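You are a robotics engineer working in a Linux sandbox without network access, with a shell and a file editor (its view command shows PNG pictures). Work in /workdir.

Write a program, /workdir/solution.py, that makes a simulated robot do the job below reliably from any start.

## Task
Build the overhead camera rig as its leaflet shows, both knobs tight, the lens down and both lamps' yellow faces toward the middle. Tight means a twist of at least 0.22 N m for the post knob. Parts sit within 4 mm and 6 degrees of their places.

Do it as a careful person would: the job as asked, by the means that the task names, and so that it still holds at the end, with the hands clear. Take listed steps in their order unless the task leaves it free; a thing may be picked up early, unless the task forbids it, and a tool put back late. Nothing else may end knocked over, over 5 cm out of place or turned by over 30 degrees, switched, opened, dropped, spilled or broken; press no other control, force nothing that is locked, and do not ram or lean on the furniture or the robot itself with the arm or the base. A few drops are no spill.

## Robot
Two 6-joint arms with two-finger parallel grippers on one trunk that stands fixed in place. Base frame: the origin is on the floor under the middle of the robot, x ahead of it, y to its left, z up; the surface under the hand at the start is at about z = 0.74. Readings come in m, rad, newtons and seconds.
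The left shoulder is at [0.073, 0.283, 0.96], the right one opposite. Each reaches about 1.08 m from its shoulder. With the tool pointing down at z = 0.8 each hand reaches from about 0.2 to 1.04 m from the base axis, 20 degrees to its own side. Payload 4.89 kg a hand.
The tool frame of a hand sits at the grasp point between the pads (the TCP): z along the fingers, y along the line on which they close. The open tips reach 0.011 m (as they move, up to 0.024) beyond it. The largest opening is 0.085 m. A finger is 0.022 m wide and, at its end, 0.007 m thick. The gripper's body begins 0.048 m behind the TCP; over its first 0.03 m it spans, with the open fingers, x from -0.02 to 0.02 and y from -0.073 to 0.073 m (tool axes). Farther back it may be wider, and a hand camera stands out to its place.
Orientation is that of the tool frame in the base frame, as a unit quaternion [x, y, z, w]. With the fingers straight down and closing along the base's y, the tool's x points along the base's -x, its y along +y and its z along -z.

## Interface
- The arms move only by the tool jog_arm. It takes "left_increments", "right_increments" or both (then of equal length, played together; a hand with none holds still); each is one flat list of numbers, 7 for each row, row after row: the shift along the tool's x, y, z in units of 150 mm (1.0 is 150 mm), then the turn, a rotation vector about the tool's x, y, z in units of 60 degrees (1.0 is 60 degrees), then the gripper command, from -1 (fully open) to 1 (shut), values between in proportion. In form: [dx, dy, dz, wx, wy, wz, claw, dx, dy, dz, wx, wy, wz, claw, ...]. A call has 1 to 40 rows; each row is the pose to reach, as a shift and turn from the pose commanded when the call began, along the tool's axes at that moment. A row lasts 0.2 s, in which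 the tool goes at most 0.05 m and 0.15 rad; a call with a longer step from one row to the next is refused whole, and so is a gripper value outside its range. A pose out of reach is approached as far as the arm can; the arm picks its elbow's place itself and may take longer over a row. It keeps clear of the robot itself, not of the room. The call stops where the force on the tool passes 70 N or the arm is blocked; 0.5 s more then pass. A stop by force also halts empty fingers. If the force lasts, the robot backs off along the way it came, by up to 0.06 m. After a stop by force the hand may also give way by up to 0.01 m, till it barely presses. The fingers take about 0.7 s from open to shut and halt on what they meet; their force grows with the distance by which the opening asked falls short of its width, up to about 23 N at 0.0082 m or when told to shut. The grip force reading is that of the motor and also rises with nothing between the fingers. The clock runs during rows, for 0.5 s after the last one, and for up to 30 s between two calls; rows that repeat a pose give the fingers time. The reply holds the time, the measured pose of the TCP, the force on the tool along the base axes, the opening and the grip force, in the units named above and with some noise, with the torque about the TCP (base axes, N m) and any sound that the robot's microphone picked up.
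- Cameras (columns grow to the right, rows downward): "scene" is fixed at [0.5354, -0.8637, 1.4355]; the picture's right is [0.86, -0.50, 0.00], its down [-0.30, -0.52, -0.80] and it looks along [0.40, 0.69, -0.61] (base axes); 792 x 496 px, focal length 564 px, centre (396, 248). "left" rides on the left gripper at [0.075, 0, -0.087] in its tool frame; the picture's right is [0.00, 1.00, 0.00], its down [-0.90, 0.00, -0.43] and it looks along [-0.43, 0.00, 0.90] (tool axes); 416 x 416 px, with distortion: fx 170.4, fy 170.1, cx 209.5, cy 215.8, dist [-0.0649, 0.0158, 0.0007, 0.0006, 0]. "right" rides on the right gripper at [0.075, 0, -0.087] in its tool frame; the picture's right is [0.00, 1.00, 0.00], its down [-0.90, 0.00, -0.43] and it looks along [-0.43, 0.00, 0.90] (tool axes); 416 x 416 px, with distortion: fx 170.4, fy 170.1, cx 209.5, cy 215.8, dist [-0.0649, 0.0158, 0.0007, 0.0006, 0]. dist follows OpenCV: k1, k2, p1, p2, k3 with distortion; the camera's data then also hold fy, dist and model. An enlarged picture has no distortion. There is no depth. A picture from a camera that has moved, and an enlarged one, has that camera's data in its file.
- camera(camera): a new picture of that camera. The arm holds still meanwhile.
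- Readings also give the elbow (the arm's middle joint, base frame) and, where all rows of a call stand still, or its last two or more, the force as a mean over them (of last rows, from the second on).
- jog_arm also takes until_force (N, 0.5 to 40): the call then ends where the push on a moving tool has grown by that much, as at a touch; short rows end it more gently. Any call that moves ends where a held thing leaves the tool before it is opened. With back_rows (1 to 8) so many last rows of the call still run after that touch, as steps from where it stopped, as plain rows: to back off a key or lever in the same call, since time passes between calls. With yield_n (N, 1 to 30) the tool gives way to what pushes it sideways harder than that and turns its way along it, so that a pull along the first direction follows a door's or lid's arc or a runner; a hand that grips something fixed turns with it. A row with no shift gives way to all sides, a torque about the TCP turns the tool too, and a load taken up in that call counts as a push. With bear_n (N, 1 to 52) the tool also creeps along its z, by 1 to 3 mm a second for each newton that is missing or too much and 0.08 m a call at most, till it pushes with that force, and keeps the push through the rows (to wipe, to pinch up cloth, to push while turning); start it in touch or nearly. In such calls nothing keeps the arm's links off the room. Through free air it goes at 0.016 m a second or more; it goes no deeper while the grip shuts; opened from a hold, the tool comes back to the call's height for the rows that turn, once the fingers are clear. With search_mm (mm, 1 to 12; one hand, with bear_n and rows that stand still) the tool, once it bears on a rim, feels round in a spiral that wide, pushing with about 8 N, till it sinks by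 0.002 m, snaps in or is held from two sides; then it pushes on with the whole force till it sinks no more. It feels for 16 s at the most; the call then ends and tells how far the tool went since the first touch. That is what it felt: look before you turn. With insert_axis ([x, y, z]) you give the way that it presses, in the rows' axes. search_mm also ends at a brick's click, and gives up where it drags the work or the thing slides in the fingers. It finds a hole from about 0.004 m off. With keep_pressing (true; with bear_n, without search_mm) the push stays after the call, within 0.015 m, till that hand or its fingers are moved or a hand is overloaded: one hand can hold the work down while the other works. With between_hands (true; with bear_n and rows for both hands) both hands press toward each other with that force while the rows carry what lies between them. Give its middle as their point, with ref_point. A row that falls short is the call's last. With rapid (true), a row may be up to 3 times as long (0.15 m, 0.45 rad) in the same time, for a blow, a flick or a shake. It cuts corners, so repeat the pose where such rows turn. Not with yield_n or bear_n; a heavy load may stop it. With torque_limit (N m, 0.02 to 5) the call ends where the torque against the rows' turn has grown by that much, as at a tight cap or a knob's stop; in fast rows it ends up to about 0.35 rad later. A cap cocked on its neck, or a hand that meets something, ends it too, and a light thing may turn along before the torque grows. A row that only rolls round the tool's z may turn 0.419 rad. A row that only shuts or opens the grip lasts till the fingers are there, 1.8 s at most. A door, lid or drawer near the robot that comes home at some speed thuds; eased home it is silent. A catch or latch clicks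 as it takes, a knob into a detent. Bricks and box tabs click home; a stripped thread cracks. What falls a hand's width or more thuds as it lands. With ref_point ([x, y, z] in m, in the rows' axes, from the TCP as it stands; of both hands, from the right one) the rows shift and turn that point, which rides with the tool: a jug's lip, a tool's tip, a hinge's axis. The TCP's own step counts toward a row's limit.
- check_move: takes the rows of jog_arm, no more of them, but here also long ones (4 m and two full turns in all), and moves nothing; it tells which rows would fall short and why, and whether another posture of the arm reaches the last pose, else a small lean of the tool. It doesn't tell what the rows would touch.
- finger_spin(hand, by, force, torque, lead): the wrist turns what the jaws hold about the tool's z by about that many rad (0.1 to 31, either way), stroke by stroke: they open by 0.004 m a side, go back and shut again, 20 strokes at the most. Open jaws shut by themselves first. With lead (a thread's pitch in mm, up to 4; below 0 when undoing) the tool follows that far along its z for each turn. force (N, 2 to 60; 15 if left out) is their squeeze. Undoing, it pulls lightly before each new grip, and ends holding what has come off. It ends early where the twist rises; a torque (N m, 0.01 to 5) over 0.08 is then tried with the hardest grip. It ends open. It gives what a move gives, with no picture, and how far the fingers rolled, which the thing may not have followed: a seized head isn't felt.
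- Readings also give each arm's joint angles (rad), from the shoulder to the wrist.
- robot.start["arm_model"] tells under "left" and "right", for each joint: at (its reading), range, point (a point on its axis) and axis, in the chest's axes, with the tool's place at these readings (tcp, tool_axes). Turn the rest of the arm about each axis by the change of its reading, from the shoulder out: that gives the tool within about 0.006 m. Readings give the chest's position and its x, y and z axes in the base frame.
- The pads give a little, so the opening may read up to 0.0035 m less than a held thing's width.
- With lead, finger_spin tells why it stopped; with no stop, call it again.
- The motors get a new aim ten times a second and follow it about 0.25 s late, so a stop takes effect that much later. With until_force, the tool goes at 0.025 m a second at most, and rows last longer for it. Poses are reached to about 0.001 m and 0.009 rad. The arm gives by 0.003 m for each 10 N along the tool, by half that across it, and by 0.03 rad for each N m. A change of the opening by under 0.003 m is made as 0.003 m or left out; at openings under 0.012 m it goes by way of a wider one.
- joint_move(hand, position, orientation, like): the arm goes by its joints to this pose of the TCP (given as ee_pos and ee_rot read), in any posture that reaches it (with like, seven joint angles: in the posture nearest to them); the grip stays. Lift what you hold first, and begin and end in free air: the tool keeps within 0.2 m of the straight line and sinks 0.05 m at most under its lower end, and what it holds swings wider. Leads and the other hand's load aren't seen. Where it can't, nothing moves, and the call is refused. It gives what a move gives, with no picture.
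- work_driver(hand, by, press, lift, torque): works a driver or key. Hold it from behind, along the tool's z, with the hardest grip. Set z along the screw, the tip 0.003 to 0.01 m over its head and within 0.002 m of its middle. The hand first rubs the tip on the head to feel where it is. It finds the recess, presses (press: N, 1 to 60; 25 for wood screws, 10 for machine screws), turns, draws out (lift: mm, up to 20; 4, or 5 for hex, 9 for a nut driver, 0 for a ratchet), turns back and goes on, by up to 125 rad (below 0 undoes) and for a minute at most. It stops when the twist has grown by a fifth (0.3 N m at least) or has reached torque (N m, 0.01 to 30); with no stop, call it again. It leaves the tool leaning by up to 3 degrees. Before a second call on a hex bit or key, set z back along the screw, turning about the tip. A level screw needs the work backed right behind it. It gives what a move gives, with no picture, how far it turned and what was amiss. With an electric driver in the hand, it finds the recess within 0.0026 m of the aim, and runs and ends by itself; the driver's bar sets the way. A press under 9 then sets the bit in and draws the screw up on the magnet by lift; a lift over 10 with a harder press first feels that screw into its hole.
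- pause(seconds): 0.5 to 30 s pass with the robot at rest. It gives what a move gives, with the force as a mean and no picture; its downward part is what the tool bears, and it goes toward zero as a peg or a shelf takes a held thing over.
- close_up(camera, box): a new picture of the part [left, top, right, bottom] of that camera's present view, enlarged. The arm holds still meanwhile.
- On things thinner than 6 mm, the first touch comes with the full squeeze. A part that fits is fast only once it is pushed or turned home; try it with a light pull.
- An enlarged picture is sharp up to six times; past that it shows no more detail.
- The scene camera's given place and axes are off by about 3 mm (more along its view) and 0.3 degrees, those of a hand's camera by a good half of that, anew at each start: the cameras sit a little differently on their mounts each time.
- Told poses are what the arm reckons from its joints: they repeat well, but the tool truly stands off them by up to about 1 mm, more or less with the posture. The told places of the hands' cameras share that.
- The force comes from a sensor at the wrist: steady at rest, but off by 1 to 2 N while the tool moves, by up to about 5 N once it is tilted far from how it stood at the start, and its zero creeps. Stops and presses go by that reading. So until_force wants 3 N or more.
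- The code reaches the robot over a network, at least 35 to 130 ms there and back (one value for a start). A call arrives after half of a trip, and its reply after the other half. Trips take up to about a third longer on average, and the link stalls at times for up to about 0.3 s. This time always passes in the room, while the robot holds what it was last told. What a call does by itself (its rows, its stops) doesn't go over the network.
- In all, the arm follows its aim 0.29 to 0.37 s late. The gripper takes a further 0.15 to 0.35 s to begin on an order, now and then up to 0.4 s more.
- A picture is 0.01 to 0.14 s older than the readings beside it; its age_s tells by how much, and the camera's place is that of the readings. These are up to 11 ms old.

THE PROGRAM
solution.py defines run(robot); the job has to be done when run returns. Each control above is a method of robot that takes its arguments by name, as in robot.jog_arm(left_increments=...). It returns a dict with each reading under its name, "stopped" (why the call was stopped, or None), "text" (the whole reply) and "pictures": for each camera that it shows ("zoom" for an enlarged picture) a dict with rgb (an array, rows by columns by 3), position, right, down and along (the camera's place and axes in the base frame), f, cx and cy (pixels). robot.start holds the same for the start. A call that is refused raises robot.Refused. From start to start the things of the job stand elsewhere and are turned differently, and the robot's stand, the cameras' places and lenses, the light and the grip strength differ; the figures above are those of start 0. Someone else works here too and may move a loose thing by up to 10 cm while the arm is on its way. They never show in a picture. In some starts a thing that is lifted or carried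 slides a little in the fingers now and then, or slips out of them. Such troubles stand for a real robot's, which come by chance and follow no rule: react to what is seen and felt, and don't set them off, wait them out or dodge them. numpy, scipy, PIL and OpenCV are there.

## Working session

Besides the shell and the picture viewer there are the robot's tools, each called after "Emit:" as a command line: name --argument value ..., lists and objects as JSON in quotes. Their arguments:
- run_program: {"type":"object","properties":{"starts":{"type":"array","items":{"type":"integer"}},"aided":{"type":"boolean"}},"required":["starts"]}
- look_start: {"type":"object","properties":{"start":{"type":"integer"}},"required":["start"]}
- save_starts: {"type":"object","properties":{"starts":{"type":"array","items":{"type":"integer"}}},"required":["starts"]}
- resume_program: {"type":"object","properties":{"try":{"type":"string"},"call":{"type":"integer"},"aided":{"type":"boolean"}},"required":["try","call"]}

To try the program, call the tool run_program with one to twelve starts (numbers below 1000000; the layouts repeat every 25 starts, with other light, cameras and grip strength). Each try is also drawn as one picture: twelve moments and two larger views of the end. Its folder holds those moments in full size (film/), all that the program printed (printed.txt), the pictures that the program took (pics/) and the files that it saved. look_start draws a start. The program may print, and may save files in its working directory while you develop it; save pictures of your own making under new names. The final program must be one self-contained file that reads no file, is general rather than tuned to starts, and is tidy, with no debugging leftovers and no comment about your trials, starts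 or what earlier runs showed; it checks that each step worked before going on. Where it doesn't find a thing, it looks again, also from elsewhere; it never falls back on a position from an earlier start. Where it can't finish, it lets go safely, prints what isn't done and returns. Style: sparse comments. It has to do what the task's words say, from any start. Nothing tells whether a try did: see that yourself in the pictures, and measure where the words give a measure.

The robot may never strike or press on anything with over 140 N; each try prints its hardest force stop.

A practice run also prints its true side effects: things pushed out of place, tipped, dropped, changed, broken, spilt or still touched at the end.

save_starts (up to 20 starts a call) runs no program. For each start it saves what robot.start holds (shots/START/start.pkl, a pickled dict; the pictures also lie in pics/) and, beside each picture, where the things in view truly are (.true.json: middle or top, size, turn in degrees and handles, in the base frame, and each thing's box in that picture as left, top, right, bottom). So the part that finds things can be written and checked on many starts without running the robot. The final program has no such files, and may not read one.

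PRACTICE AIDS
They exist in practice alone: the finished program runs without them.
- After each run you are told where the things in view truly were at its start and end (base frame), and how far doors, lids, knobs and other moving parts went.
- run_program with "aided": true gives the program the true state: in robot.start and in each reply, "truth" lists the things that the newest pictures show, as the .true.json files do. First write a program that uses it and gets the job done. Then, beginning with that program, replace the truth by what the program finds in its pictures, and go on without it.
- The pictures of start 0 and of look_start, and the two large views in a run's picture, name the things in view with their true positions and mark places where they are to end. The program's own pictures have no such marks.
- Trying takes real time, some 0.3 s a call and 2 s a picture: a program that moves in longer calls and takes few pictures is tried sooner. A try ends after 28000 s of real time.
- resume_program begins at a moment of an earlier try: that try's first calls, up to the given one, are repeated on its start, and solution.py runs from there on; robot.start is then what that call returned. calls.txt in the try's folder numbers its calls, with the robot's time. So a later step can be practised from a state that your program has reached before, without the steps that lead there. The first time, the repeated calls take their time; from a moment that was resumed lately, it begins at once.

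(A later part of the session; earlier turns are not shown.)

```bash
cd /workdir
cp solution.py versions/solution_036.py; ls runs/036_start110 runs/036_start110/pics | head -30; ls runs/036_start110/pics | wc -l; cat src/45_detect.py
```

```text
runs/036_start110:
calls.txt
film
film.png
pics
printed.txt
solution.py

runs/036_start110/pics:
000_left.json
000_left.png
000_right.json
000_right.png
000_scene.json
000_scene.png
006_zoom.json
006_zoom.png
007_zoom.json
007_zoom.png
008_zoom.json
008_zoom.png
009_zoom.json
009_zoom.png
010_zoom.json
010_zoom.png
013_zoom.json
013_zoom.png
014_zoom.json
014_zoom.png
015_zoom.json
438


# ---------------------------------------------------------------- finding parts by colour and outline

COLOURS = ("wood", "red", "yellow", "blue", "pale", "grey", "dark")
CELL = 4 * MM
PLATE = 12 * MM
LEVELS = np.array([4, 10, 17, 25, 35, 48, 63, 76]) * MM
AREA = np.array([[0.54, -0.76], [1.34, 0.68]])
EASIEST_FIRST = ("base", "bar", "camera", "dish", "cradle", "knob", "windscreen", "hood", "post", "lamp", "microphone")


def tones(view):
    light = np.log(view.smooth(0.8) + 8)
    return np.dstack([light[..., 0] - light[..., 1], light[..., 1] - light[..., 2], light[..., 1]])


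def wood_tone(views):
    """The commonest warm hue in the pictures, with its usual brightness."""
    pixels = np.vstack([tones(view)[::4, ::4].reshape(-1, 3) for view in views])
    pixels = pixels[(pixels[:, 0] + pixels[:, 1] > 0.38) & (pixels[:, 2] > 3.8)]
    for spread in (0.2, 0.1, 0.05):
        pixels = pixels[norm(pixels[:, :2] - np.median(pixels[:, :2], axis=0)) < spread]
    return np.median(pixels, axis=0)


def colours(view):
    if view.labels is None:
        red, yellow, light = np.moveaxis(tones(view) - view.wood, 2, 0)
        wood = (np.abs(red) < 0.08) & (np.abs(yellow) < 0.11) & (light > -0.9) & (light < 0.45)
        tests = [wood, red > 0.35, yellow > 0.3, red < -0.38, light > -0.05, light > -0.62]
        view.labels = np.select(tests, range(len(tests)), len(tests)).astype(np.uint8)
    return view.labels


def bases_among(parts):
    return [part for part in parts if part.kind.name == "base"]


def past_plate(views, parts):
    """The pictures with the base's plate counted as table, so that what has fallen onto it shows."""
    views = [copy(view) for view in views]
    for base, view in itertools.product(bases_among(parts), views):
        view.labels = colours(view) * ~(view.mask([base.body], 2) & painted(colours(view), ("grey",)))
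        view.floor = base.kind.shape.solids[0]
    return views


def painted(labels, paint):
    return np.array([name in paint for name in COLOURS])[labels]


def gather(view, image, points):
    """Which points lie in the picture, and the image's values there."""
    uv = np.vstack([np.round(view.project(some)).astype(np.int16) for some in np.array_split(points, 1 + len(points) // 30000)])
    inside = np.flatnonzero(view.inside(uv, 0)).astype(np.int32)
    return inside, image[uv[inside, 1], uv[inside, 0]]


class Volume:
    """For cells just above the table: what each picture shows there."""

    def __init__(self, views, table, bases):
        self.axes = [np.arange(low, high, CELL) for low, high in AREA.T]
        cells = np.stack(np.meshgrid(*self.axes, TABLE + LEVELS, indexing="ij"), axis=-1, dtype=np.float32)
        self.floors = [(0.0, table.covers(cells[:, :, 0], 5 * MM))]
        self.floors += [(PLATE, base.kind.shape.distance(apply(inverse(base.T), cells[:, :, 0])) < 5 * MM) for base in bases]
        self.size = cells.shape[:3]
        self.views = views
        self.pixels = [gather(view, np.arange(view.size.prod(), dtype=np.int32).reshape(view.size[::-1]),
                              cells.reshape(-1, 3)) for view in views]
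        self.share = None

    def count(self, known):
        """The share of the pictures that show each colour in a cell, where no known part is in the way."""
        votes = np.zeros((len(COLOURS) + 1, np.prod(self.size)), np.uint8)
        for view, (inside, pixel) in zip(self.views, self.pixels):
            labels = np.where(view.mask(view.blinds + [part.body for part in known], 2), len(COLOURS), colours(view))
            votes[labels.ravel()[pixel], inside] += 1
        seen = votes[:-1].sum(0, np.float32)
        self.share = (votes[:-1] / np.maximum(seen, 1.5)).reshape(-1, *self.size)
        self.share[0][seen.reshape(self.size) == 0] = 0.2

    def mean(self, cube, probes, yaw, spots):
        offset = np.round(apply(flat(0, 0, 0, yaw), probes)[:, :2] / CELL).astype(int)
        i, j = (np.clip(spots[:, None, k] + offset[:, k], 0, self.size[k] - 1) for k in (0, 1))
        return cube[i, j, np.searchsorted(LEVELS, probes[:, 2] - 1e-6)].mean(1)

    def propose(self, kind, rest, height, area):
        """Poses at which the part's colours fill its body and the table shows round it."""
        T = shifted(kind.resting(rest), Z * height)
        reach = np.abs(apply(T, kind.shape.corners)[:, :2]).max(0) + 14 * MM
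        probes = np.stack(np.meshgrid(*[np.arange(-r, r, 2 * MM) for r in reach], LEVELS, indexing="ij"), axis=-1)
        local = apply(inverse(T), probes)
        gap = kind.shape.distance(local)
        under = np.minimum.accumulate(gap[..., ::-1], axis=2)[..., ::-1]
        shuffled = np.random.default_rng(0).permutation
        outer = shuffled(probes[(under > 7 * MM) & (under < 12 * MM)])[:60]
        zones = [(sum(self.share[COLOURS.index(name)] for name in paint),
                  shuffled(probes[(gap < -1.5 * MM) & (local[..., 2] > low * MM) & (local[..., 2] < high * MM)])[:60])
                 for paint, low, high in kind.zones or [(kind.paint, 0, 200)]]
        free = np.minimum(self.share[0] * 2.5, 1)
        near = ndimage.maximum_filter(zones[0][0].max(2), 13) > 0.5
        spots = np.argwhere(near & area)
        whole = 2 * np.pi if kind.zones else np.pi
        yaws = [0.0] if kind.turns > 4 and abs(T[2, 2]) > 0.9 else np.arange(0, whole, 9 * MM / norm(reach))
        best, turn = np.zeros((2, *self.size[:2]))
        for yaw in yaws:
            at = spots[self.mean(zones[0][0], zones[0][1][:8], yaw, spots) > 0.35]
            filled = np.prod([self.mean(*zone, yaw, at) for zone in zones], axis=0) ** (2 / len(zones))
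            score = filled * self.mean(free, outer, yaw, at)
            better = score > best[tuple(at.T)]
            best[tuple(at[better].T)], turn[tuple(at[better].T)] = score[better], yaw
        tops = np.argwhere((best == ndimage.maximum_filter(best, 9)) & (best > max(0.05, 0.3 * best.max())))
        tops = tops[np.argsort(-best[tuple(tops.T)])[:8]]
        return [flat(self.axes[0][i], self.axes[1][j], TABLE, turn[i, j]) @ T for i, j in tops]


def views_of(kind, T, views, most=6):
    """The pictures that show the most of a part."""
    points = apply(T, kind.shape.balls[:, :3])
    shown = [np.mean(view.inside(view.project(points), 6) & ~view.hidden(points))
             / norm(points.mean(0) - view.eye) for view in views]
    return [views[k] for k in np.argsort(shown)[::-1][:most] if shown[k] > 0.25 * max(shown)]


def unlike(kind, shape):
    return any(other.shape is shape and set(other.paint).isdisjoint(kind.paint) for other in KINDS.values())


def colour_match(kind, T, views, others=()):
    """How well the part's paint fills its outline and ends there, and how well its marks show (-1 to 1)."""
    fill, rim, marks = np.zeros(2), np.zeros(2), np.zeros(2)
    under = [unlike(kind, shape) and apply(U, shape.core.corners)[:, 2].max() < apply(T, kind.middle)[2] for shape, U in others]
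    for view in views:
        paint = painted(colours(view), kind.paint)
        labels = colours(view) * (paint | ~view.mask(itertools.compress(others, under), 1))
        shown = ~view.mask(view.blinds + [body for body, low in zip(others, under) if not low], 1)
        grow = max(1, round(1.5 * MM * view.f[0] / norm(apply(T, kind.middle) - view.eye)))
        body = [(kind.shape, T)]
        inner, outer = view.mask(body) & shown, view.mask(body, 4 * grow) & ~view.mask(body, grow) & shown
        fill += np.sum(paint[inner] + 0.5 * (~paint[inner] & (labels[inner] > 0))), inner.sum()
        rim += np.sum((labels[outer] == 0) + 0.6 * (~paint[outer] & (labels[outer] > 0))), outer.sum()
        for colour, points in kind.marks:
            points = points[~kind.shape.hides(apply(inverse(T), view.eye), points, 0.0)]
            points = apply(T, points)
            label = gather(view, labels, points[~view.hidden(points, others)])[1]
            marks += np.sum(np.where(label == COLOURS.index(colour), 1, -1)), len(label)
    return fill[0] / (fill[1] + 1), rim[0] / (rim[1] + 1), marks[0] / (marks[1] + 6)


def rated(kind, fit, views, others):
    T = right_way_round(kind, fit.T, views, others) if fit.score > 0.3 else fit.T
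    if T is not fit.T:
        fit = refine_edges(kind.shape, T, views, pose(None, apply(T, kind.middle)), [0.5 * MM] * 3 + [0.002] * 3, others)
    fill, rim, marks = colour_match(kind, fit.T, views, others)
    return Part(kind, fit.T, fit.score * (fit.count > 20) * fill * rim * (1 + 0.3 * marks))


def fit_resting(kind, T, views, others=(), span=6 * MM, flips=True, rise=0.7 * MM, tilt=1e-4):
    """Fits a part that lies on a level, either way round where that makes a difference; the better one first."""
    extent = T[:3, :3] * (kind.shape.bounds[1] - kind.middle)
    long = extent[:2, np.argmax(norm(extent[:2].T))]
    frame = flat(*apply(T, kind.middle), np.arctan2(long[1], long[0]))
    spun = kind.turns == ROUND and abs(T[2, 2]) > 0.9
    turn = 0 if spun else np.pi / 5 if kind.turns == 5 else min(1.5 * span / norm(long), 0.5)
    sigmas = [0.02, 0.02, rise, tilt, tilt, 1e-4 if spun else 0.5]
    starts = [T]
    if flips and (kind.turns == 1 or abs(T[2, 2]) < 0.9):
        starts.append(frame @ flat(0, 0, 0, np.pi) @ inverse(frame) @ T)
    found = []
    for start in starts:
        slim = kind.name in ("post", "bar")
        fit = fit_edges(kind.shape, start, views, frame, [0 if slim else span, span, 0, 0, 0, turn], sigmas, others)
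        if slim:
            along = fit.T @ inverse(start) @ frame
            fit = fit_edges(kind.shape, fit.T, views, along, [span + 25 * MM, 0, 0, 0, 0, 0], sigmas, others)
        found.append(rated(kind, fit, views, others))
    return sorted(found, key=lambda part: -part.score)


def jiggled(kind, T, size, chance):
    """A pose, and many others at random round it."""
    frame = pose(None, apply(T, kind.middle))
    sizes = np.repeat([size, size / max(0.018, norm(kind.shape.bounds[1] - kind.middle) / 2)], 3)
    return frame @ twist(np.vstack([np.zeros(6), chance.normal(0, sizes, (500, 6))])) @ inverse(frame) @ T


def fit_leaning(kind, T, views, others):
    """Fits a part that may lie any way on others, by ever smaller random moves from a pose."""
    chance, shape = np.random.default_rng(0), kind.shape
    probes = kind.middle + 0.92 * (chance.permutation(shape.corners)[:80] - kind.middle)
    paints = [np.where(view.mask([*view.blinds, *others]), 0.6, painted(colours(view), kind.paint)).astype(np.float32) for view in views]
    highest = apply(T, shape.corners)[:, 2].min() + 0.025
    for size in 0.8 ** np.arange(10):
        poses = jiggled(kind, T, size * 7 * MM, chance)
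        low = apply(poses, shape.corners)[..., 2].min(1)
        poses[:, 2, 3] += np.clip(low, TABLE, highest) - low
        votes, fill = np.zeros((2, len(poses)))
        for view, paint in zip(views, paints):
            pixels = size * 3 * MM * view.f[0] / norm(apply(T, kind.middle) - view.eye)
            votes += edge_votes(view, poses, *visible_edges(shape, T, view, others, most=80), np.clip(round(pixels), 1, 6))
            fill += sample(paint, view.project(apply(poses, probes))).mean(1)
        T = poses[np.argmax(votes * fill ** 6)]
    half, sigmas = shape.bounds[1] - kind.middle, [0.01] * 3 + [0.1] * 3
    T = refine_edges(shape, T, views, T @ pose(None, kind.middle), sigmas, others).T
    fit = fit_edges(shape, T, views, T @ pose(None, kind.middle), [*0.3 * half * (half > 0.06), 0, 0, 0], sigmas, others)
    part = rated(kind, fit, views, others)
    part.askew = True
    return part


def paint_share(kind, cells, views, known):
    """For points in the room, the share of the pictures with a free view of them that show a kind's paint there."""
    alike = [part.body for part in known if not unlike(kind, part.kind.shape)]
    votes = np.zeros((len(views), len(cells)), np.int8)
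    for view, vote in zip(views, votes):
        image = (2 * painted(colours(view), kind.paint) - 1) * ~view.mask(view.blinds + alike, 2)
        inside, values = gather(view, image, cells)
        vote[inside] = values
    likely = np.flatnonzero(np.sum(votes > 0, axis=0) > np.maximum(2, 0.4 * np.sum(votes < 0, axis=0)))
    for view, vote in zip(views, votes):
        vote[likely[view.hidden(cells[likely], [part.body for part in known])]] = 0
    share = np.zeros(len(cells))
    share[likely] = np.sum(votes[:, likely] > 0, axis=0) / np.maximum(np.abs(votes[:, likely]).sum(0), 4)
    return share


def stray_poses(kind, base, views, known):
    """Poses in which a part that has fallen onto the rig would fill the room that shows its paint."""
    pitch, first, chance = 5 * MM, np.array([-0.3, -0.18, 0.005]), np.random.default_rng(0)
    cells = np.stack(np.meshgrid(*[np.arange(low, high, pitch) for low, high in zip(first, (0.3, 0.18, 0.26))], indexing="ij"), axis=-1)
    share = paint_share(kind, apply(base.T, cells.reshape(-1, 3)), views, known).reshape(cells.shape[:3]) ** 3
    probes = chance.uniform(*kind.shape.bounds + [[-0.015], [0.015]], (4000, 3))
    gaps = kind.shape.distance(probes)
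    inner, outer = probes[gaps < -MM][:60], probes[(gaps > 7 * MM) & (gaps < 0.015)][:60]

    def match(poses):
        within, around = (ndimage.map_coordinates(share, ((apply(poses, points) - first) / pitch).T, order=1).mean(0)
                          for points in (inner, outer))
        return within - 0.6 * around

    spots, found = cells[share > 0.5], []
    for _ in range(6 if len(spots) else 0):
        poses = random_turns(5000, chance) @ pose(None, -kind.middle)
        poses = shifted(poses, chance.choice(spots, len(poses)))
        for size in 0.8 ** np.arange(10):
            poses = jiggled(kind, poses[match(poses).argmax()], size * 0.02, chance)
        if match(poses).max() > 0.15:
            found.append(base.T @ poses[match(poses).argmax()])
    return found


def overlap(a, b):
    depth = 8 * MM if a.askew else 2 * MM
    return any(other.kind.shape.distance(apply(inverse(other.T) @ one.T, one.kind.shape.balls[:, :3])).min() < -depth
               for one, other in ((a, b), (b, a)))


def detect(views, table, wanted, known, toppled=False):
    """The best matches for a list of kinds, clear of the known parts and of each other."""
    views = past_plate(views, known)
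    volume = Volume(views, table, bases_among(known))
    taken, missing = [], list(wanted)
    for least in (0.4, 0.22):
        for kind in [KINDS[name] for name in EASIEST_FIRST if KINDS[name] in missing]:
            volume.count(known + taken)
            others = [part.body for part in known + taken]
            guesses = []
            for rest, floor in itertools.product(kind.rests if toppled else kind.rests[:1], volume.floors):
                poses = [(T, views_of(kind, T, views)) for T in volume.propose(kind, rest, *floor)]
                matches = [(np.prod(colour_match(kind, T, best, others)[:2]), T, best) for T, best in poses]
                guesses += sorted(matches, key=lambda guess: -guess[0])[:8 if rest is kind.rests[0] else 3]
            found = []
            for match, T, best in sorted(guesses, key=lambda guess: -guess[0]):
                sure = [part for part in found if part.score > 0.45]
                if match < 0.25 or (len(sure) >= missing.count(kind) and not toppled):
                    break
                if toppled or not any(overlap(Part(kind, T), other) for other in sure):
                    found.append(fit_resting(kind, T, best, others)[0])
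            if toppled and sum(part.score > 0.5 for part in found) < missing.count(kind):
                poses = [T for _, T, _ in sorted(guesses, key=lambda guess: -guess[0])[:6]]
                for T in poses + [T for base in bases_among(known) for T in stray_poses(kind, base, views, known + taken)]:
                    found.append(fit_leaning(kind, T, views_of(kind, T, views), others))
                    found[-1].score *= 0.85
            for part in sorted(found, key=lambda part: -part.score):
                if kind in missing and part.score > least and not any(overlap(part, other) for other in known + taken):
                    taken.append(part)
                    missing.remove(kind)
    return taken


class Table:
    """The top's outline, and how far each place lies from the things on it that are no parts of the rig."""
    STEP = 10 * MM

    def __init__(self):
        axes = [np.arange(low, high, self.STEP) for low, high in AREA.T] + [TABLE + np.arange(0.005, 0.34, self.STEP)]
        self.cells = np.stack(np.meshgrid(*axes, indexing="ij"), axis=-1)
        self.gaps = np.ones(self.cells.shape[:3])
        self.front, self.back = AREA[:, 0]
        self.sides = None

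    def map_outline(self, views):
        floor = self.cells[:, :, 0].reshape(-1, 3) * [1, 1, 0] + Z * TABLE
        wood, seen = np.zeros((2, len(floor)))
        for view in views:
            inside, label = gather(view, np.where(view.mask(view.blinds, 2), -1, colours(view).astype(int)), floor)
            wood[inside] += label == 0
            seen[inside] += label >= 0
        top = ndimage.binary_opening((wood > 0.7 * seen).reshape(self.cells.shape[:2]), np.ones((4, 4)))
        corners = floor[top.ravel(), :2]
        self.sides = ConvexHull(corners).equations
        self.front, self.back = np.percentile(corners[:, 0], [0.5, 99.5]) + [-self.STEP, self.STEP]

    def inside(self, points):
        return self.STEP / 2 - (points[..., :2] @ self.sides[:, :2].T + self.sides[:, 2]).max(-1)

    def covers(self, points, margin=0.0):
        return self.inside(points) > margin

    def map_clutter(self, views, parts):
        points = self.cells.reshape(-1, 3)
        wood, other = np.zeros((2, len(points)))
        for view in views:
            masked = view.mask(view.blinds + [part.body for part in parts], 4)
            inside, label = gather(view, np.where(masked, -1, colours(view).astype(int)), points)
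            wood[inside] += label == 0
            other[inside] += label > 0
        wood, other = wood.reshape(self.gaps.shape), other.reshape(self.gaps.shape)
        foot = (other[..., 0] >= 2) & (wood[..., 0] < 0.25 * other[..., 0]) & self.covers(self.cells[:, :, 0], self.STEP)
        foot = ndimage.binary_opening(foot, np.ones((2, 2)))
        solid = np.logical_and.accumulate(wood < 0.25 * other + 0.1, axis=2) & foot[..., None]
        solid[..., 8:] = ndimage.binary_opening(solid[..., 8:], np.ones((3, 3, 1)))
        solid[..., :4] |= ndimage.binary_dilation(foot)[..., None]
        self.gaps = (ndimage.distance_transform_edt(~solid) - 0.7) * self.STEP if solid.any() else np.ones(solid.shape)

    def clutter(self, points):
        index = (points - self.cells[0, 0, 0]) / self.STEP
        above = np.maximum(points[..., 2] - self.cells[0, 0, -1, 2], 0)
        return ndimage.map_coordinates(self.gaps, np.moveaxis(index, -1, 0), order=1, mode="nearest") + above / 2

    def distance(self, points):
        """To the top, which may be thick, to the wall behind it and to the clutter."""
        ahead, above = self.front - points[..., 0], points[..., 2] - TABLE
        top = np.hypot(np.maximum(ahead, 0), np.maximum(above, 0)) + np.minimum(np.maximum(ahead, above), 0)
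        return np.minimum(np.minimum(top, self.back - points[..., 0]), self.clutter(points))
```

View /workdir/runs/036_start110/film.png

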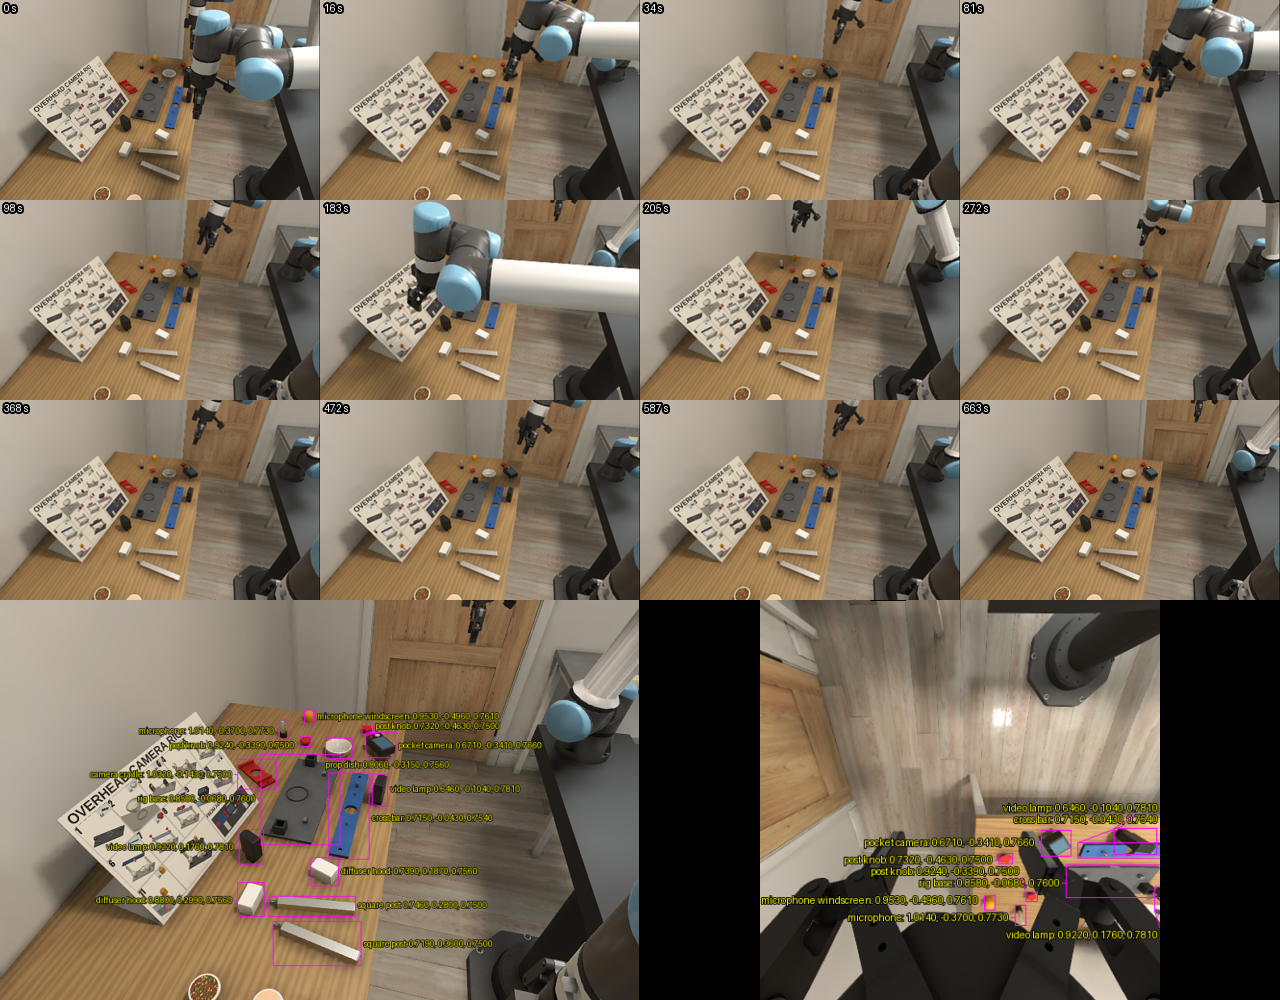

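```bash
cd /workdir && cat dev_common.py dev_detect.py; cat src/50_arm.py; head -c 700 runs/036_start110/pics/006_zoom.json; head -30 runs/036_start110/calls.txt | cut -c1-150
```

```text
import pickle, numpy as np, glob, sys
np.set_printoptions(precision=2,suppress=True,linewidth=200)
from tools_sheet import sheet
from tools_truth import truth
for _f in sorted(glob.glob('/workdir/src/*.py')): exec(compile(open(_f).read(),_f,'exec'))
NAMES={'rig base':'base','cross bar':'bar','video lamp':'lamp','diffuser hood':'hood','square post':'post','camera cradle':'cradle','pocket camera':'camera','microphone':'microphone','microphone windscreen':'windscreen','prop dish':'dish','post knob':'knob'}
def draw(view,bodies,scale=2,im=None):
    if im is None: im=cv2.resize((255*(view.rgb/255.)**0.7).astype(np.uint8),None,fx=scale,fy=scale,interpolation=cv2.INTER_CUBIC)
    for k,(shape,T) in enumerate(bodies):
        P,t=visible_edges(shape,T,view,bodies[:k]+bodies[k+1:])
        if len(P)==0: continue
        uv,n=project_edges(view,T,P,t);o,w=match_edges(view,uv,n,1.0)
        for (u,v),ww in zip((uv+.5)*scale-.5,w): cv2.circle(im,(int(round(u*8)),int(round(v*8))),6,(0,255,0) if ww>.4 else (255,0,255),-1,cv2.LINE_AA,3)
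    return im
def load_survey(s,folder=None):
    L=pickle.load(open(folder or f'/workdir/runs/006_start{s}/log.pkl','rb'))
    V=[]
    for h in HANDS:
        p=[p for p in L if p['tag']=='fingers' and p['cam']==h][0];v=View(p,h);T=p['T'][h]
        f=fit_edges(pad_edges(85.3),T,[v],T,[.006]*3+[0]*3,[.004]*3+[.001]*3)
        mount=inverse(f.T)@v.told
        W=[View(p,h,p['T'][h]@mount,[(hand_shape(85),p['T'][h])]) for p in L if p['tag']=='survey' and p['cam']==h]
        w=wood_tone(W)
        for v in W: v.wood=w
        V+=W
    return V
def load_scene(s):
    parts,td=pickle.load(open(f'/workdir/scenes/scene{s}.pkl','rb'));table=Table();table.__dict__.update(td)
    return table,[Part(KINDS[n],T) for n,T in parts]
def note(*a): print(*a)
def step(frame, A, B): return untwist(inverse(frame) @ A @ inverse(B) @ frame) * 1000
from dev_common import *
import time
P=pickle.load(open('true_poses.pkl','rb'))
for s in map(int,sys.argv[1:]):
    t0=time.time();V=load_survey(s)
    wanted=[k for k in KINDS.values() for _ in range(k.count)]
    table=Table();table.map_outline(V);found=detect(V,table,wanted,[]);table.map_clutter(V,found);out=[]
    for p in found:
        kind=p.kind
        d,T0=min(((norm(apply(T0,kind.middle)-p.middle),T0) for n,T0,_,_ in P[s] if n==kind.name),key=lambda r:r[0])
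        a=min(norm(rotvec((inverse(T0@S)@p.T)[:3,:3])) for S in kind.symmetries)
        out.append(f"{kind.name[:4]}{p.score:.2f}"+(f"!{d*1000:.0f}mm" if d>.003 else '')+(f"!{a/DEG:.0f}deg" if a>.06 and kind.turns!=ROUND else ''))
    print(s,f'{time.time()-t0:.0f}s',len(found),' '.join(out),round(table.front,2),round(table.back,2))
    H=(table.gaps<0).sum(2)
    im=np.dstack([np.where(H>0,60+H*5,0),table.covers(table.cells[:,:,0])*40,H*0]).astype(np.uint8)
    im=cv2.resize(im[::-1,::-1],None,fx=4,fy=4,interpolation=0)
    for p in found:
        for b in apply(p.T,p.kind.shape.balls[:,:3]): cv2.circle(im,(int((.675-b[1])*400),int((1.335-b[0])*400)),2,(100,200,255),-1)
    cv2.imwrite(f'pics/map{s}.png',im[...,::-1])
    pickle.dump(([(p.kind.name,p.T) for p in found],table.__dict__),open(f'/tmp/scene{s}.pkl','wb'))


# ---------------------------------------------------------------- driving an arm

class Trouble(Exception):
    """Something did not go as planned; a new look and a new try may mend it."""


def between(A, B, shares):
    shares = np.asarray(shares, float)[:, None]
    out = np.repeat(A[None], len(shares), axis=0)
    out[:, :3, :3] = A[:3, :3] @ rot(shares * rotvec(A[:3, :3].T @ B[:3, :3]))
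    out[:, :3, 3] += shares * (B[:3, 3] - A[:3, 3])
    return out


def line(A, B, step):
    turn = norm(rotvec(A[:3, :3].T @ B[:3, :3]))
    count = int(max(norm(B[:3, 3] - A[:3, 3]) / step, turn / min(0.13, step * 8))) + 1
    return list(between(A, B, np.arange(1, count + 1) / count))


class Link:
    """The robot's controls, with its newest readings."""

    def __init__(self, robot):
        self.robot = robot
        self.readings = robot.start

    def call(self, control, **arguments):
        try:
            reply = getattr(self.robot, control)(**arguments)
        except self.robot.Refused as refusal:
            raise Trouble(f"{control} was refused: {refusal}") from None
        if "t" in reply:
            self.readings = reply
        return reply

    def play(self, paths, **options):
        """Takes each arm through its tool poses and tells why it stopped early, if it did."""
        origins = {arm: arm.T for arm in paths}
        for first in range(0, len(next(iter(paths.values()))), 40):
            rows = {}
            for arm, path in paths.items():
                part = np.array(path[first:first + 40])
                steps = untwist(inverse(origins[arm]) @ part) / np.repeat([0.15, np.pi / 3], 3)
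                rows[arm.name + "_increments"] = np.c_[steps, np.full(len(part), arm.claw)].ravel().tolist()
                origins[arm] = part[-1]
            stopped = self.call("jog_arm", **rows, **options)["stopped"]
            if stopped and "blocked" in stopped:
                raise Trouble(stopped)
            if stopped:
                return stopped
        return None


class Arm:
    def __init__(self, link, name):
        self.link, self.name = link, name
        self.side = 1 if name == "left" else -1
        self.bias = np.eye(4)
        self.lens = View(link.readings["pictures"][name], name)
        self.mount = self.told_mount = inverse(self.T) @ self.lens.told
        self.wood = None
        self.claw = -1.0
        self.shut = False
        self.load = None
        self.held = self.gripped = None
        self.grip_width = self.clearest = 0.0

    def reading(self, what):
        return np.array(self.link.readings[f"{self.name}_{what}"], float)

    @property
    def reckoned(self):
        return pose(Rotation.from_quat(self.reading("ee_rot")).as_matrix(), self.reading("ee_pos"))

    @property
    def T(self):
        return self.reckoned @ self.bias

    @property
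    def joints(self):
        return solve_joints(self.side, self.T)[0]

    @property
    def width(self):
        return float(self.reading("grip_width"))

    @property
    def force(self):
        return self.reading("ft_force")

    @property
    def holds(self):
        return self.width > 0.4 * self.grip_width

    @property
    def balls(self):
        """Balls in the tool's frame that cover the gripper and its load."""
        balls = hand_balls(round(self.width / MM))
        if self.load is None:
            return balls
        own = self.load.kind.shape.balls
        return np.vstack([balls, np.c_[apply(self.held, own[:, :3]), own[:, 3]]])

    def play(self, path, **options):
        return self.link.play({self: path}, **options)

    def glide(self, T, step=0.015, hold=2, **options):
        return self.play(line(self.T, T, step) + [T] * hold, **options)

    def jaws(self, width):
        self.claw, self.shut = float(np.clip(1 - 2 * width / OPEN, -1, 1)), False
        self.play([self.T])
        self.play([self.T] * 2)

    def grip(self, width=0.0):
        self.jaws(width)
        self.shut = True

    def pinches(self, shape, T):
        """Whether both pads would touch a shape at that pose."""
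        half, end = self.width / 2 / MM, tip(self.width) / MM
        pads = [patch((-8, 0, 8), [k * half], end - np.arange(0, 36, 4)) for k in (-1, 1)]
        return all(shape.distance(apply(inverse(T) @ self.T, pad)).min() < 2.5 * MM for pad in pads)

    def settle(self, goal, point=(0, 0, 0)):
        """Trims the pose, in the steps that the arm can make, so that a point of the tool's frame comes right."""
        for _ in range(4):
            error = inverse(self.T) @ goal
            turn = rotvec(error[:3, :3])
            turn[np.abs(turn) < 0.0048] = 0
            shift = apply(error, point) - rot(turn) @ point
            shift[np.abs(shift) < 0.65 * MM] = 0
            if not (turn.any() or shift.any()):
                return
            self.glide(self.T @ pose(rot(turn), shift), step=0.008)

    def picture(self, box):
        reply = self.link.call("close_up", camera=self.name, box=[int(v) for v in box])
        view = View(reply["pictures"]["zoom"], self.name)
        view.tool = view.told @ inverse(self.told_mount)
        self.bias = inverse(self.reckoned) @ view.tool
        view.T = view.tool @ self.mount
        view.blinds = [(hand_shape(round(self.width / MM)), view.tool)]
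        view.wood = self.wood
        return view

    def sees(self, tool, points, bodies):
        """Which of the points the camera would show with the tool at that pose."""
        self.lens.T = tool @ self.mount
        hidden = self.lens.hidden(points, [(hand_shape(round(self.width / MM)), tool), *bodies])
        return self.lens.inside(self.lens.project(points), 8) & ~hidden

    def look(self, points, margin=10):
        """An enlarged picture of those of the points that the camera sees."""
        self.lens.T = self.T @ self.mount
        uv = self.lens.project(points)
        uv = uv[self.lens.inside(uv) & ((points - self.lens.eye) @ self.lens.T[:3, 2] > 0.02)]
        if not len(uv):
            raise Trouble("the place is out of the camera's view")
        size = np.clip(np.ptp(uv, axis=0).max() + 2 * margin, 72, self.lens.size.min() - 4)
        corner = np.clip((uv.min(0) + uv.max(0) - size) / 2, 2, self.lens.size - 2 - size)
        return self.picture([*corner, *(corner + size)])

    def calibrate(self):
        """Finds where the camera truly sits, from how it sees the open pads."""
        pads = pad_edges(round(self.width / MM, 1))
        view = self.look(apply(self.T, pads.points), margin=16)
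        view.T, view.blinds = view.told, []
        fit = fit_edges(pads, self.T, [view], self.T, [7 * MM] * 3 + [0] * 3, [4 * MM] * 3 + [0.001] * 3)
        if fit.score > 0.45:
            self.mount = inverse(fit.T) @ view.told
{"position": [0.5601, 0.4204, 1.1503], "right": [0.0031, 1.0, -0.0026], "down": [0.7618, -0.0007, 0.6478], "along": [0.6478, -0.004, -0.7618], "f": 291.4, "cx": 209.3, "cy": 100.1, "age_s": 0.124}1 3.4 s jog_arm
2 4.3 s jog_arm
3 5.5 s jog_arm
4 7.7 s jog_arm
5 7.8 s close_up
6 7.9 s close_up
7 8.0 s close_up
8 8.1 s close_up
9 8.2 s close_up
10 10.6 s jog_arm
11 10.7 s close_up
12 10.8 s close_up
13 10.9 s close_up
14 11.0 s close_up
15 13.7 s jog_arm
16 13.8 s close_up
17 13.9 s close_up
18 14.0 s close_up
19 14.1 s close_up
20 16.5 s jog_arm
21 16.6 s close_up
22 16.7 s close_up
23 16.8 s close_up
24 16.9 s close_up
25 20.9 s jog_arm
26 21.8 s jog_arm
27 23.0 s jog_arm
28 25.4 s jog_arm
29 25.5 s close_up
30 25.7 s close_up
```

```bash
cd /workdir && cat src/40_fit.py; sed -n 1,200p src/30_parts.py | grep -n "Kind(" | cut -c1-250
```

```text
# ---------------------------------------------------------------- pictures and edge fitting

class View:
    def __init__(self, picture, camera, T=None, blinds=()):
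        self.camera = camera
        self.rgb = np.ascontiguousarray(picture["rgb"])
        axes = np.stack([picture["right"], picture["down"], picture["along"]], axis=1)
        self.told = trued(pose(axes, picture["position"]))
        self.T = self.told if T is None else T
        self.f = np.array([picture["f"], picture.get("fy") or picture["f"]])
        self.centre = np.array([picture["cx"], picture["cy"]]) - 0.5
        self.dist = picture.get("dist")
        self.size = np.array(self.rgb.shape[1::-1])
        self.blinds = list(blinds)
        self.tool = None
        self.wood = None
        self.labels = None
        self.floor = None

    @property
    def eye(self):
        return self.T[:3, 3]

    def project(self, points):
        local = (points - self.eye) @ self.T[:3, :3]
        xy = np.clip(local[..., :2] / np.maximum(local[..., 2:], 1e-3), -2.5, 2.5)
        if self.dist is not None:
            k1, k2, p1, p2, k3 = self.dist
            x, y = xy[..., 0], xy[..., 1]
            r = x * x + y * y
            gain = 1 + r * (k1 + r * (k2 + r * k3))
            xy = np.stack([x * gain + 2 * p1 * x * y + p2 * (r + 2 * x * x),
                           y * gain + p1 * (r + 2 * y * y) + 2 * p2 * x * y], axis=-1)
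        return xy * self.f + self.centre

    def inside(self, uv, margin=2):
        return np.all((uv >= margin) & (uv <= self.size - 1 - margin), axis=-1)

    def hidden(self, points, bodies=()):
        out = np.zeros(len(points), bool)
        for shape, T in [*self.blinds, *bodies]:
            back = inverse(T)
            out |= shape.hides(apply(back, self.eye), apply(back, points), skin=-0.5 * MM)
        return out

    def mask(self, bodies, grow=0):
        out = np.zeros(self.size[::-1], np.uint8)
        for shape, T in bodies:
            for solid in shape.solids:
                corners = apply(T, solid.corners)
                if solid is not self.floor and ((corners - self.eye) @ self.T[:3, 2]).max() > 0:
                    cv2.fillConvexPoly(out, cv2.convexHull(np.round(self.project(corners)).astype(np.int32)), 1)
        return (cv2.dilate(out, np.ones((2 * grow + 1, 2 * grow + 1), np.uint8)) if grow else out) > 0

    def smooth(self, blur):
        return cv2.GaussianBlur(self.rgb.astype(np.float32), (0, 0), blur)


@lru_cache(8)
def denoised(view):
    return view.smooth(0.6)


@lru_cache(8)
def slopes(view, blur):
    """The colour gradient's tensor, scaled so that a clear edge gives about one."""
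    image = np.log(view.smooth(blur) + 25)
    gx, gy = (cv2.Sobel(image, cv2.CV_32F, *d, scale=blur / 8 / 0.12) for d in ((1, 0), (0, 1)))
    xx, xy, yy = (cv2.transform(product, np.ones((1, 3))) for product in (gx * gx, gx * gy, gy * gy))
    return np.dstack([xx, xy, yy]) / (xx + yy + 1)[..., None]


def sample(image, uv):
    grid = np.asarray(uv, np.float32).reshape(-1, 2)
    padded = np.zeros((-(-len(grid) // 256) * 256, 2), np.float32)
    padded[:len(grid)] = grid
    out = cv2.remap(image, padded.reshape(-1, 256, 2), None, cv2.INTER_LINEAR, borderMode=cv2.BORDER_REPLICATE)
    return out.reshape(-1, *image.shape[2:])[:len(grid)].reshape(uv.shape[:-1] + image.shape[2:])


def visible_edges(shape, T, view, others=(), most=500):
    eye = apply(inverse(T), view.eye)
    points, tangents = shape.edges(eye)
    keep = view.inside(view.project(apply(T, points)), 4) & (norm(np.cross(tangents, unit(points - eye))) > 0.3)
    points, tangents = points[keep], tangents[keep]
    stride = 1 + len(points) // (2 * most)
    points, tangents = points[::stride], tangents[::stride]
    keep = ~shape.hides(eye, points) & ~view.hidden(apply(T, points), others)
    return points[keep], tangents[keep]


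def project_edges(view, T, points, tangents):
    uv = view.project(apply(T, points))
    run = unit(view.project(apply(T, points + tangents * 0.2 * MM)) - uv)
    return uv, np.stack([-run[..., 1], run[..., 0]], axis=-1)


def edge_peaks(view, uv, normals, reach):
    """Offsets along the normals at which the colour steps, and how clear each step is (0 to 1)."""
    offsets = np.arange(-reach - 2, reach + 3, dtype=float)
    lines = uv[:, None] + offsets[:, None] * normals[:, None]
    side = np.stack([normals[:, 1], -normals[:, 0]], axis=1)[:, None]
    profile = sum(sample(denoised(view), lines + side * s) for s in (-1.5, 0, 1.5)) / 3
    step = norm(profile[:, 2:] - profile[:, :-2])
    before, here, after = step[:, :-2], step[:, 1:-1], step[:, 2:]
    peak = (here >= before) & (here > after) & view.inside(lines[:, 2:-2], 1)
    where = offsets[2:-2] + 0.5 * (before - after) / np.minimum(before - 2 * here + after, -1e-6)
    contrast = np.maximum(here - 4, 0) / (profile[:, 2:-2].mean(2) + 40)
    return np.where(peak, where, 0), peak * contrast ** 2 / (contrast ** 2 + 0.13 ** 2)


def match_edges(view, uv, normals, spread):
    where, clear = edge_peaks(view, uv, normals, int(2.5 * spread) + 1)
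    weight = clear * np.exp(-0.5 * (where / spread) ** 2)
    best = weight.argmax(1)[:, None]
    return np.take_along_axis(where, best, 1)[:, 0], np.take_along_axis(weight, best, 1)[:, 0]


def edge_jacobian(view, points, normals, frame):
    """Pixels along the normals for each small twist of the points in the given frame."""
    uv = view.project(points)
    pull = np.stack([np.sum((view.project(points + d * 1e-5) - uv) * normals, axis=1) / 1e-5
                     for d in frame[:3, :3].T], axis=1)
    return np.hstack([pull, np.cross(apply(inverse(frame), points), pull)])


@dataclass
class Fit:
    T: np.ndarray
    score: float = 0.0
    count: int = 0
    sigma: np.ndarray = field(default_factory=lambda: np.ones(6))


def edge_votes(view, poses, points, tangents, blur):
    """For each pose, how many of the edge points lie on a like edge in the blurred picture."""
    if len(points) < 8:
        return np.zeros(len(poses))
    if len(poses) > 300:
        return np.concatenate([edge_votes(view, half, points, tangents, blur) for half in np.array_split(poses, 2)])
    uv, n = project_edges(view, poses, points, tangents)
    t = sample(slopes(view, float(blur)), uv)
    lie = t[..., 0] * n[..., 0] ** 2 + 2 * t[..., 1] * n[..., 0] * n[..., 1] + t[..., 2] * n[..., 1] ** 2
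    return np.sum(lie ** 2 / (t[..., 0] + t[..., 2] + 1e-6) * view.inside(uv), axis=1)


def scan_edges(shape, T, views, frame, spans, others=(), keep=3):
    """The poses on a grid of twists in the frame whose edges lie best on the pictures' edges."""
    size = norm(apply(inverse(frame) @ T, shape.corners)).max()
    travel = np.asarray(spans) * np.repeat([1, size / 1.5], 3)
    step = next(s for s in np.arange(1.2, 30, 0.2) * MM if np.prod(2 * np.ceil(travel / s) + 1) < 2500)
    axes = [np.linspace(-span, span, 2 * int(np.ceil(way / step)) + 1) for span, way in zip(spans, travel)]
    grid = np.stack(np.meshgrid(*axes, indexing="ij"), axis=-1)
    poses = frame @ twist(grid.reshape(-1, 6)) @ inverse(frame) @ T
    total = np.zeros(len(poses))
    for view in views:
        points, tangents = visible_edges(shape, T, view, others, most=110)
        if len(points) >= 8:
            pixels = step * view.f[0] / norm(apply(T, points).mean(0) - view.eye)
            total += edge_votes(view, poses, points, tangents, np.clip(round(pixels * 0.6), 1, 6))
    cube = total.reshape(grid.shape[:-1])
    tops = np.flatnonzero(cube == ndimage.maximum_filter(cube, 3))
    tops = tops[np.argsort(-total[tops])[:keep]]
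    return poses[tops[total[tops] >= 0.75 * total[tops[0]]]]


def refine_edges(shape, T, views, frame, sigmas, others=(), prior=None, spreads=(4, 3, 2, 1.5, 1.2, 1.0)):
    """Least squares on the edges; sigmas say how far each twist in the frame may stray from the prior pose."""
    prior = T if prior is None else prior
    stiff = 1 / np.asarray(sigmas, float) ** 2
    normal, score, count = np.diag(stiff), 0.0, 0
    for turn, spread in enumerate(spreads):
        if turn % 2 == 0:
            edges = [visible_edges(shape, T, view, others) for view in views]
        normal = np.diag(stiff)
        push = -stiff * untwist(inverse(frame) @ T @ inverse(prior) @ frame)
        score, count = 0.0, 0
        for view, (points, tangents) in zip(views, edges):
            if len(points) < 4:
                continue
            uv, normals = project_edges(view, T, points, tangents)
            offset, weight = match_edges(view, uv, normals, spread)
            J = edge_jacobian(view, apply(T, points), normals, frame)
            normal += 0.25 * J.T @ (J * weight[:, None])
            push += 0.25 * J.T @ (offset * weight)
            score, count = score + weight.sum(), count + len(weight)
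        T = trued(frame @ twist(np.linalg.solve(normal, push)) @ inverse(frame) @ T)
    return Fit(T, score / max(count, 1), count, np.sqrt(np.diag(np.linalg.inv(normal))))


def lead(shape, A, B, views, others):
    """By how many points the edges that only pose A has show better than those that only pose B has."""
    total = 0.0
    for view in views:
        edges = [(T, *visible_edges(shape, T, view, others, most=5000)) for T in (A, B)]
        for sign, (T, points, tangents), (U, rivals, _) in zip((1, -1), edges, edges[::-1]):
            own = KDTree(apply(U, rivals)).query(apply(T, points))[0] > 2 * MM
            if own.any():
                total += sign * np.sum(match_edges(view, *project_edges(view, T, points[own], tangents[own]), 1.2)[1] - 0.3)
    return total


def right_way_round(kind, T, views, others):
    """A pose, or a turn of it that has the same bulk, if the pictures clearly show that instead."""
    shape, core = kind.shape, pose(None, kind.shape.core.middle)
    if kind.name == "hood":
        turned = [T, *T @ core @ twist(np.outer((1, 2, 3), np.eye(6)[3] * np.pi / 2)) @ inverse(core)]
        fits = [refine_edges(hood_shape(seams=True), U, views, U @ core, [MM] * 3 + [0.01] * 3, others, spreads=(2, 1.5, 1.2, 1.2))
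                for U in turned]
        return turned[np.argmax([(fit.score - 0.3) * fit.count + 50 * (fit is fits[0]) for fit in fits])]
    turned = T @ core @ twist(np.pi * np.eye(6)[3:6 if kind.turns % 2 else 4]) @ inverse(core)
    leads = [lead(shape, U, T, views, others) if apply(U, shape.corners)[:, 2].min() > TABLE - 5 * MM else 0 for U in turned]
    return turned[np.argmax(leads)] if max(leads) > 15 else T


def fit_edges(shape, T, views, frame, spans, sigmas, others=()):
    starts = [T, *scan_edges(shape, T, views, frame, spans, others)]
    return max((refine_edges(shape, start, views, frame, sigmas, others, T) for start in starts),
               key=lambda fit: fit.score)
145:    Kind("base", 1, base_shape(), 1, ("grey", "dark"), []),
146:    Kind("dish", 1, dish_shape(), ROUND, ("pale",), [Pinch((38.6, 0, 23.6), RIM, 6.2, (8, 4))],
148:    Kind("lamp", 2, lamp_shape(), 1, ("dark", "grey", "yellow"),
154:    Kind("hood", 2, hood_shape(), 2, ("pale",),
158:    Kind("post", 2, post_shape(), 4, ("pale",),
164:    Kind("bar", 1, bar_shape(), 1, ("blue",),
168:    Kind("knob", 2, knob_shape(), 5, ("red",),
172:    Kind("cradle", 1, cradle_shape(), 2, ("red",),
176:    Kind("camera", 1, camera_shape(), 1, ("dark", "grey", "blue"),
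182:    Kind("microphone", 1, microphone_shape(), ROUND, ("dark", "grey", "pale"),
186:    Kind("windscreen", 1, windscreen_shape(), ROUND, ("yellow",), [Pinch((0, 0, 20), Y, 36, (10, 6)), spare_pinch((0, 0, 21.3), Z, 42.6, (10, 6))],
```

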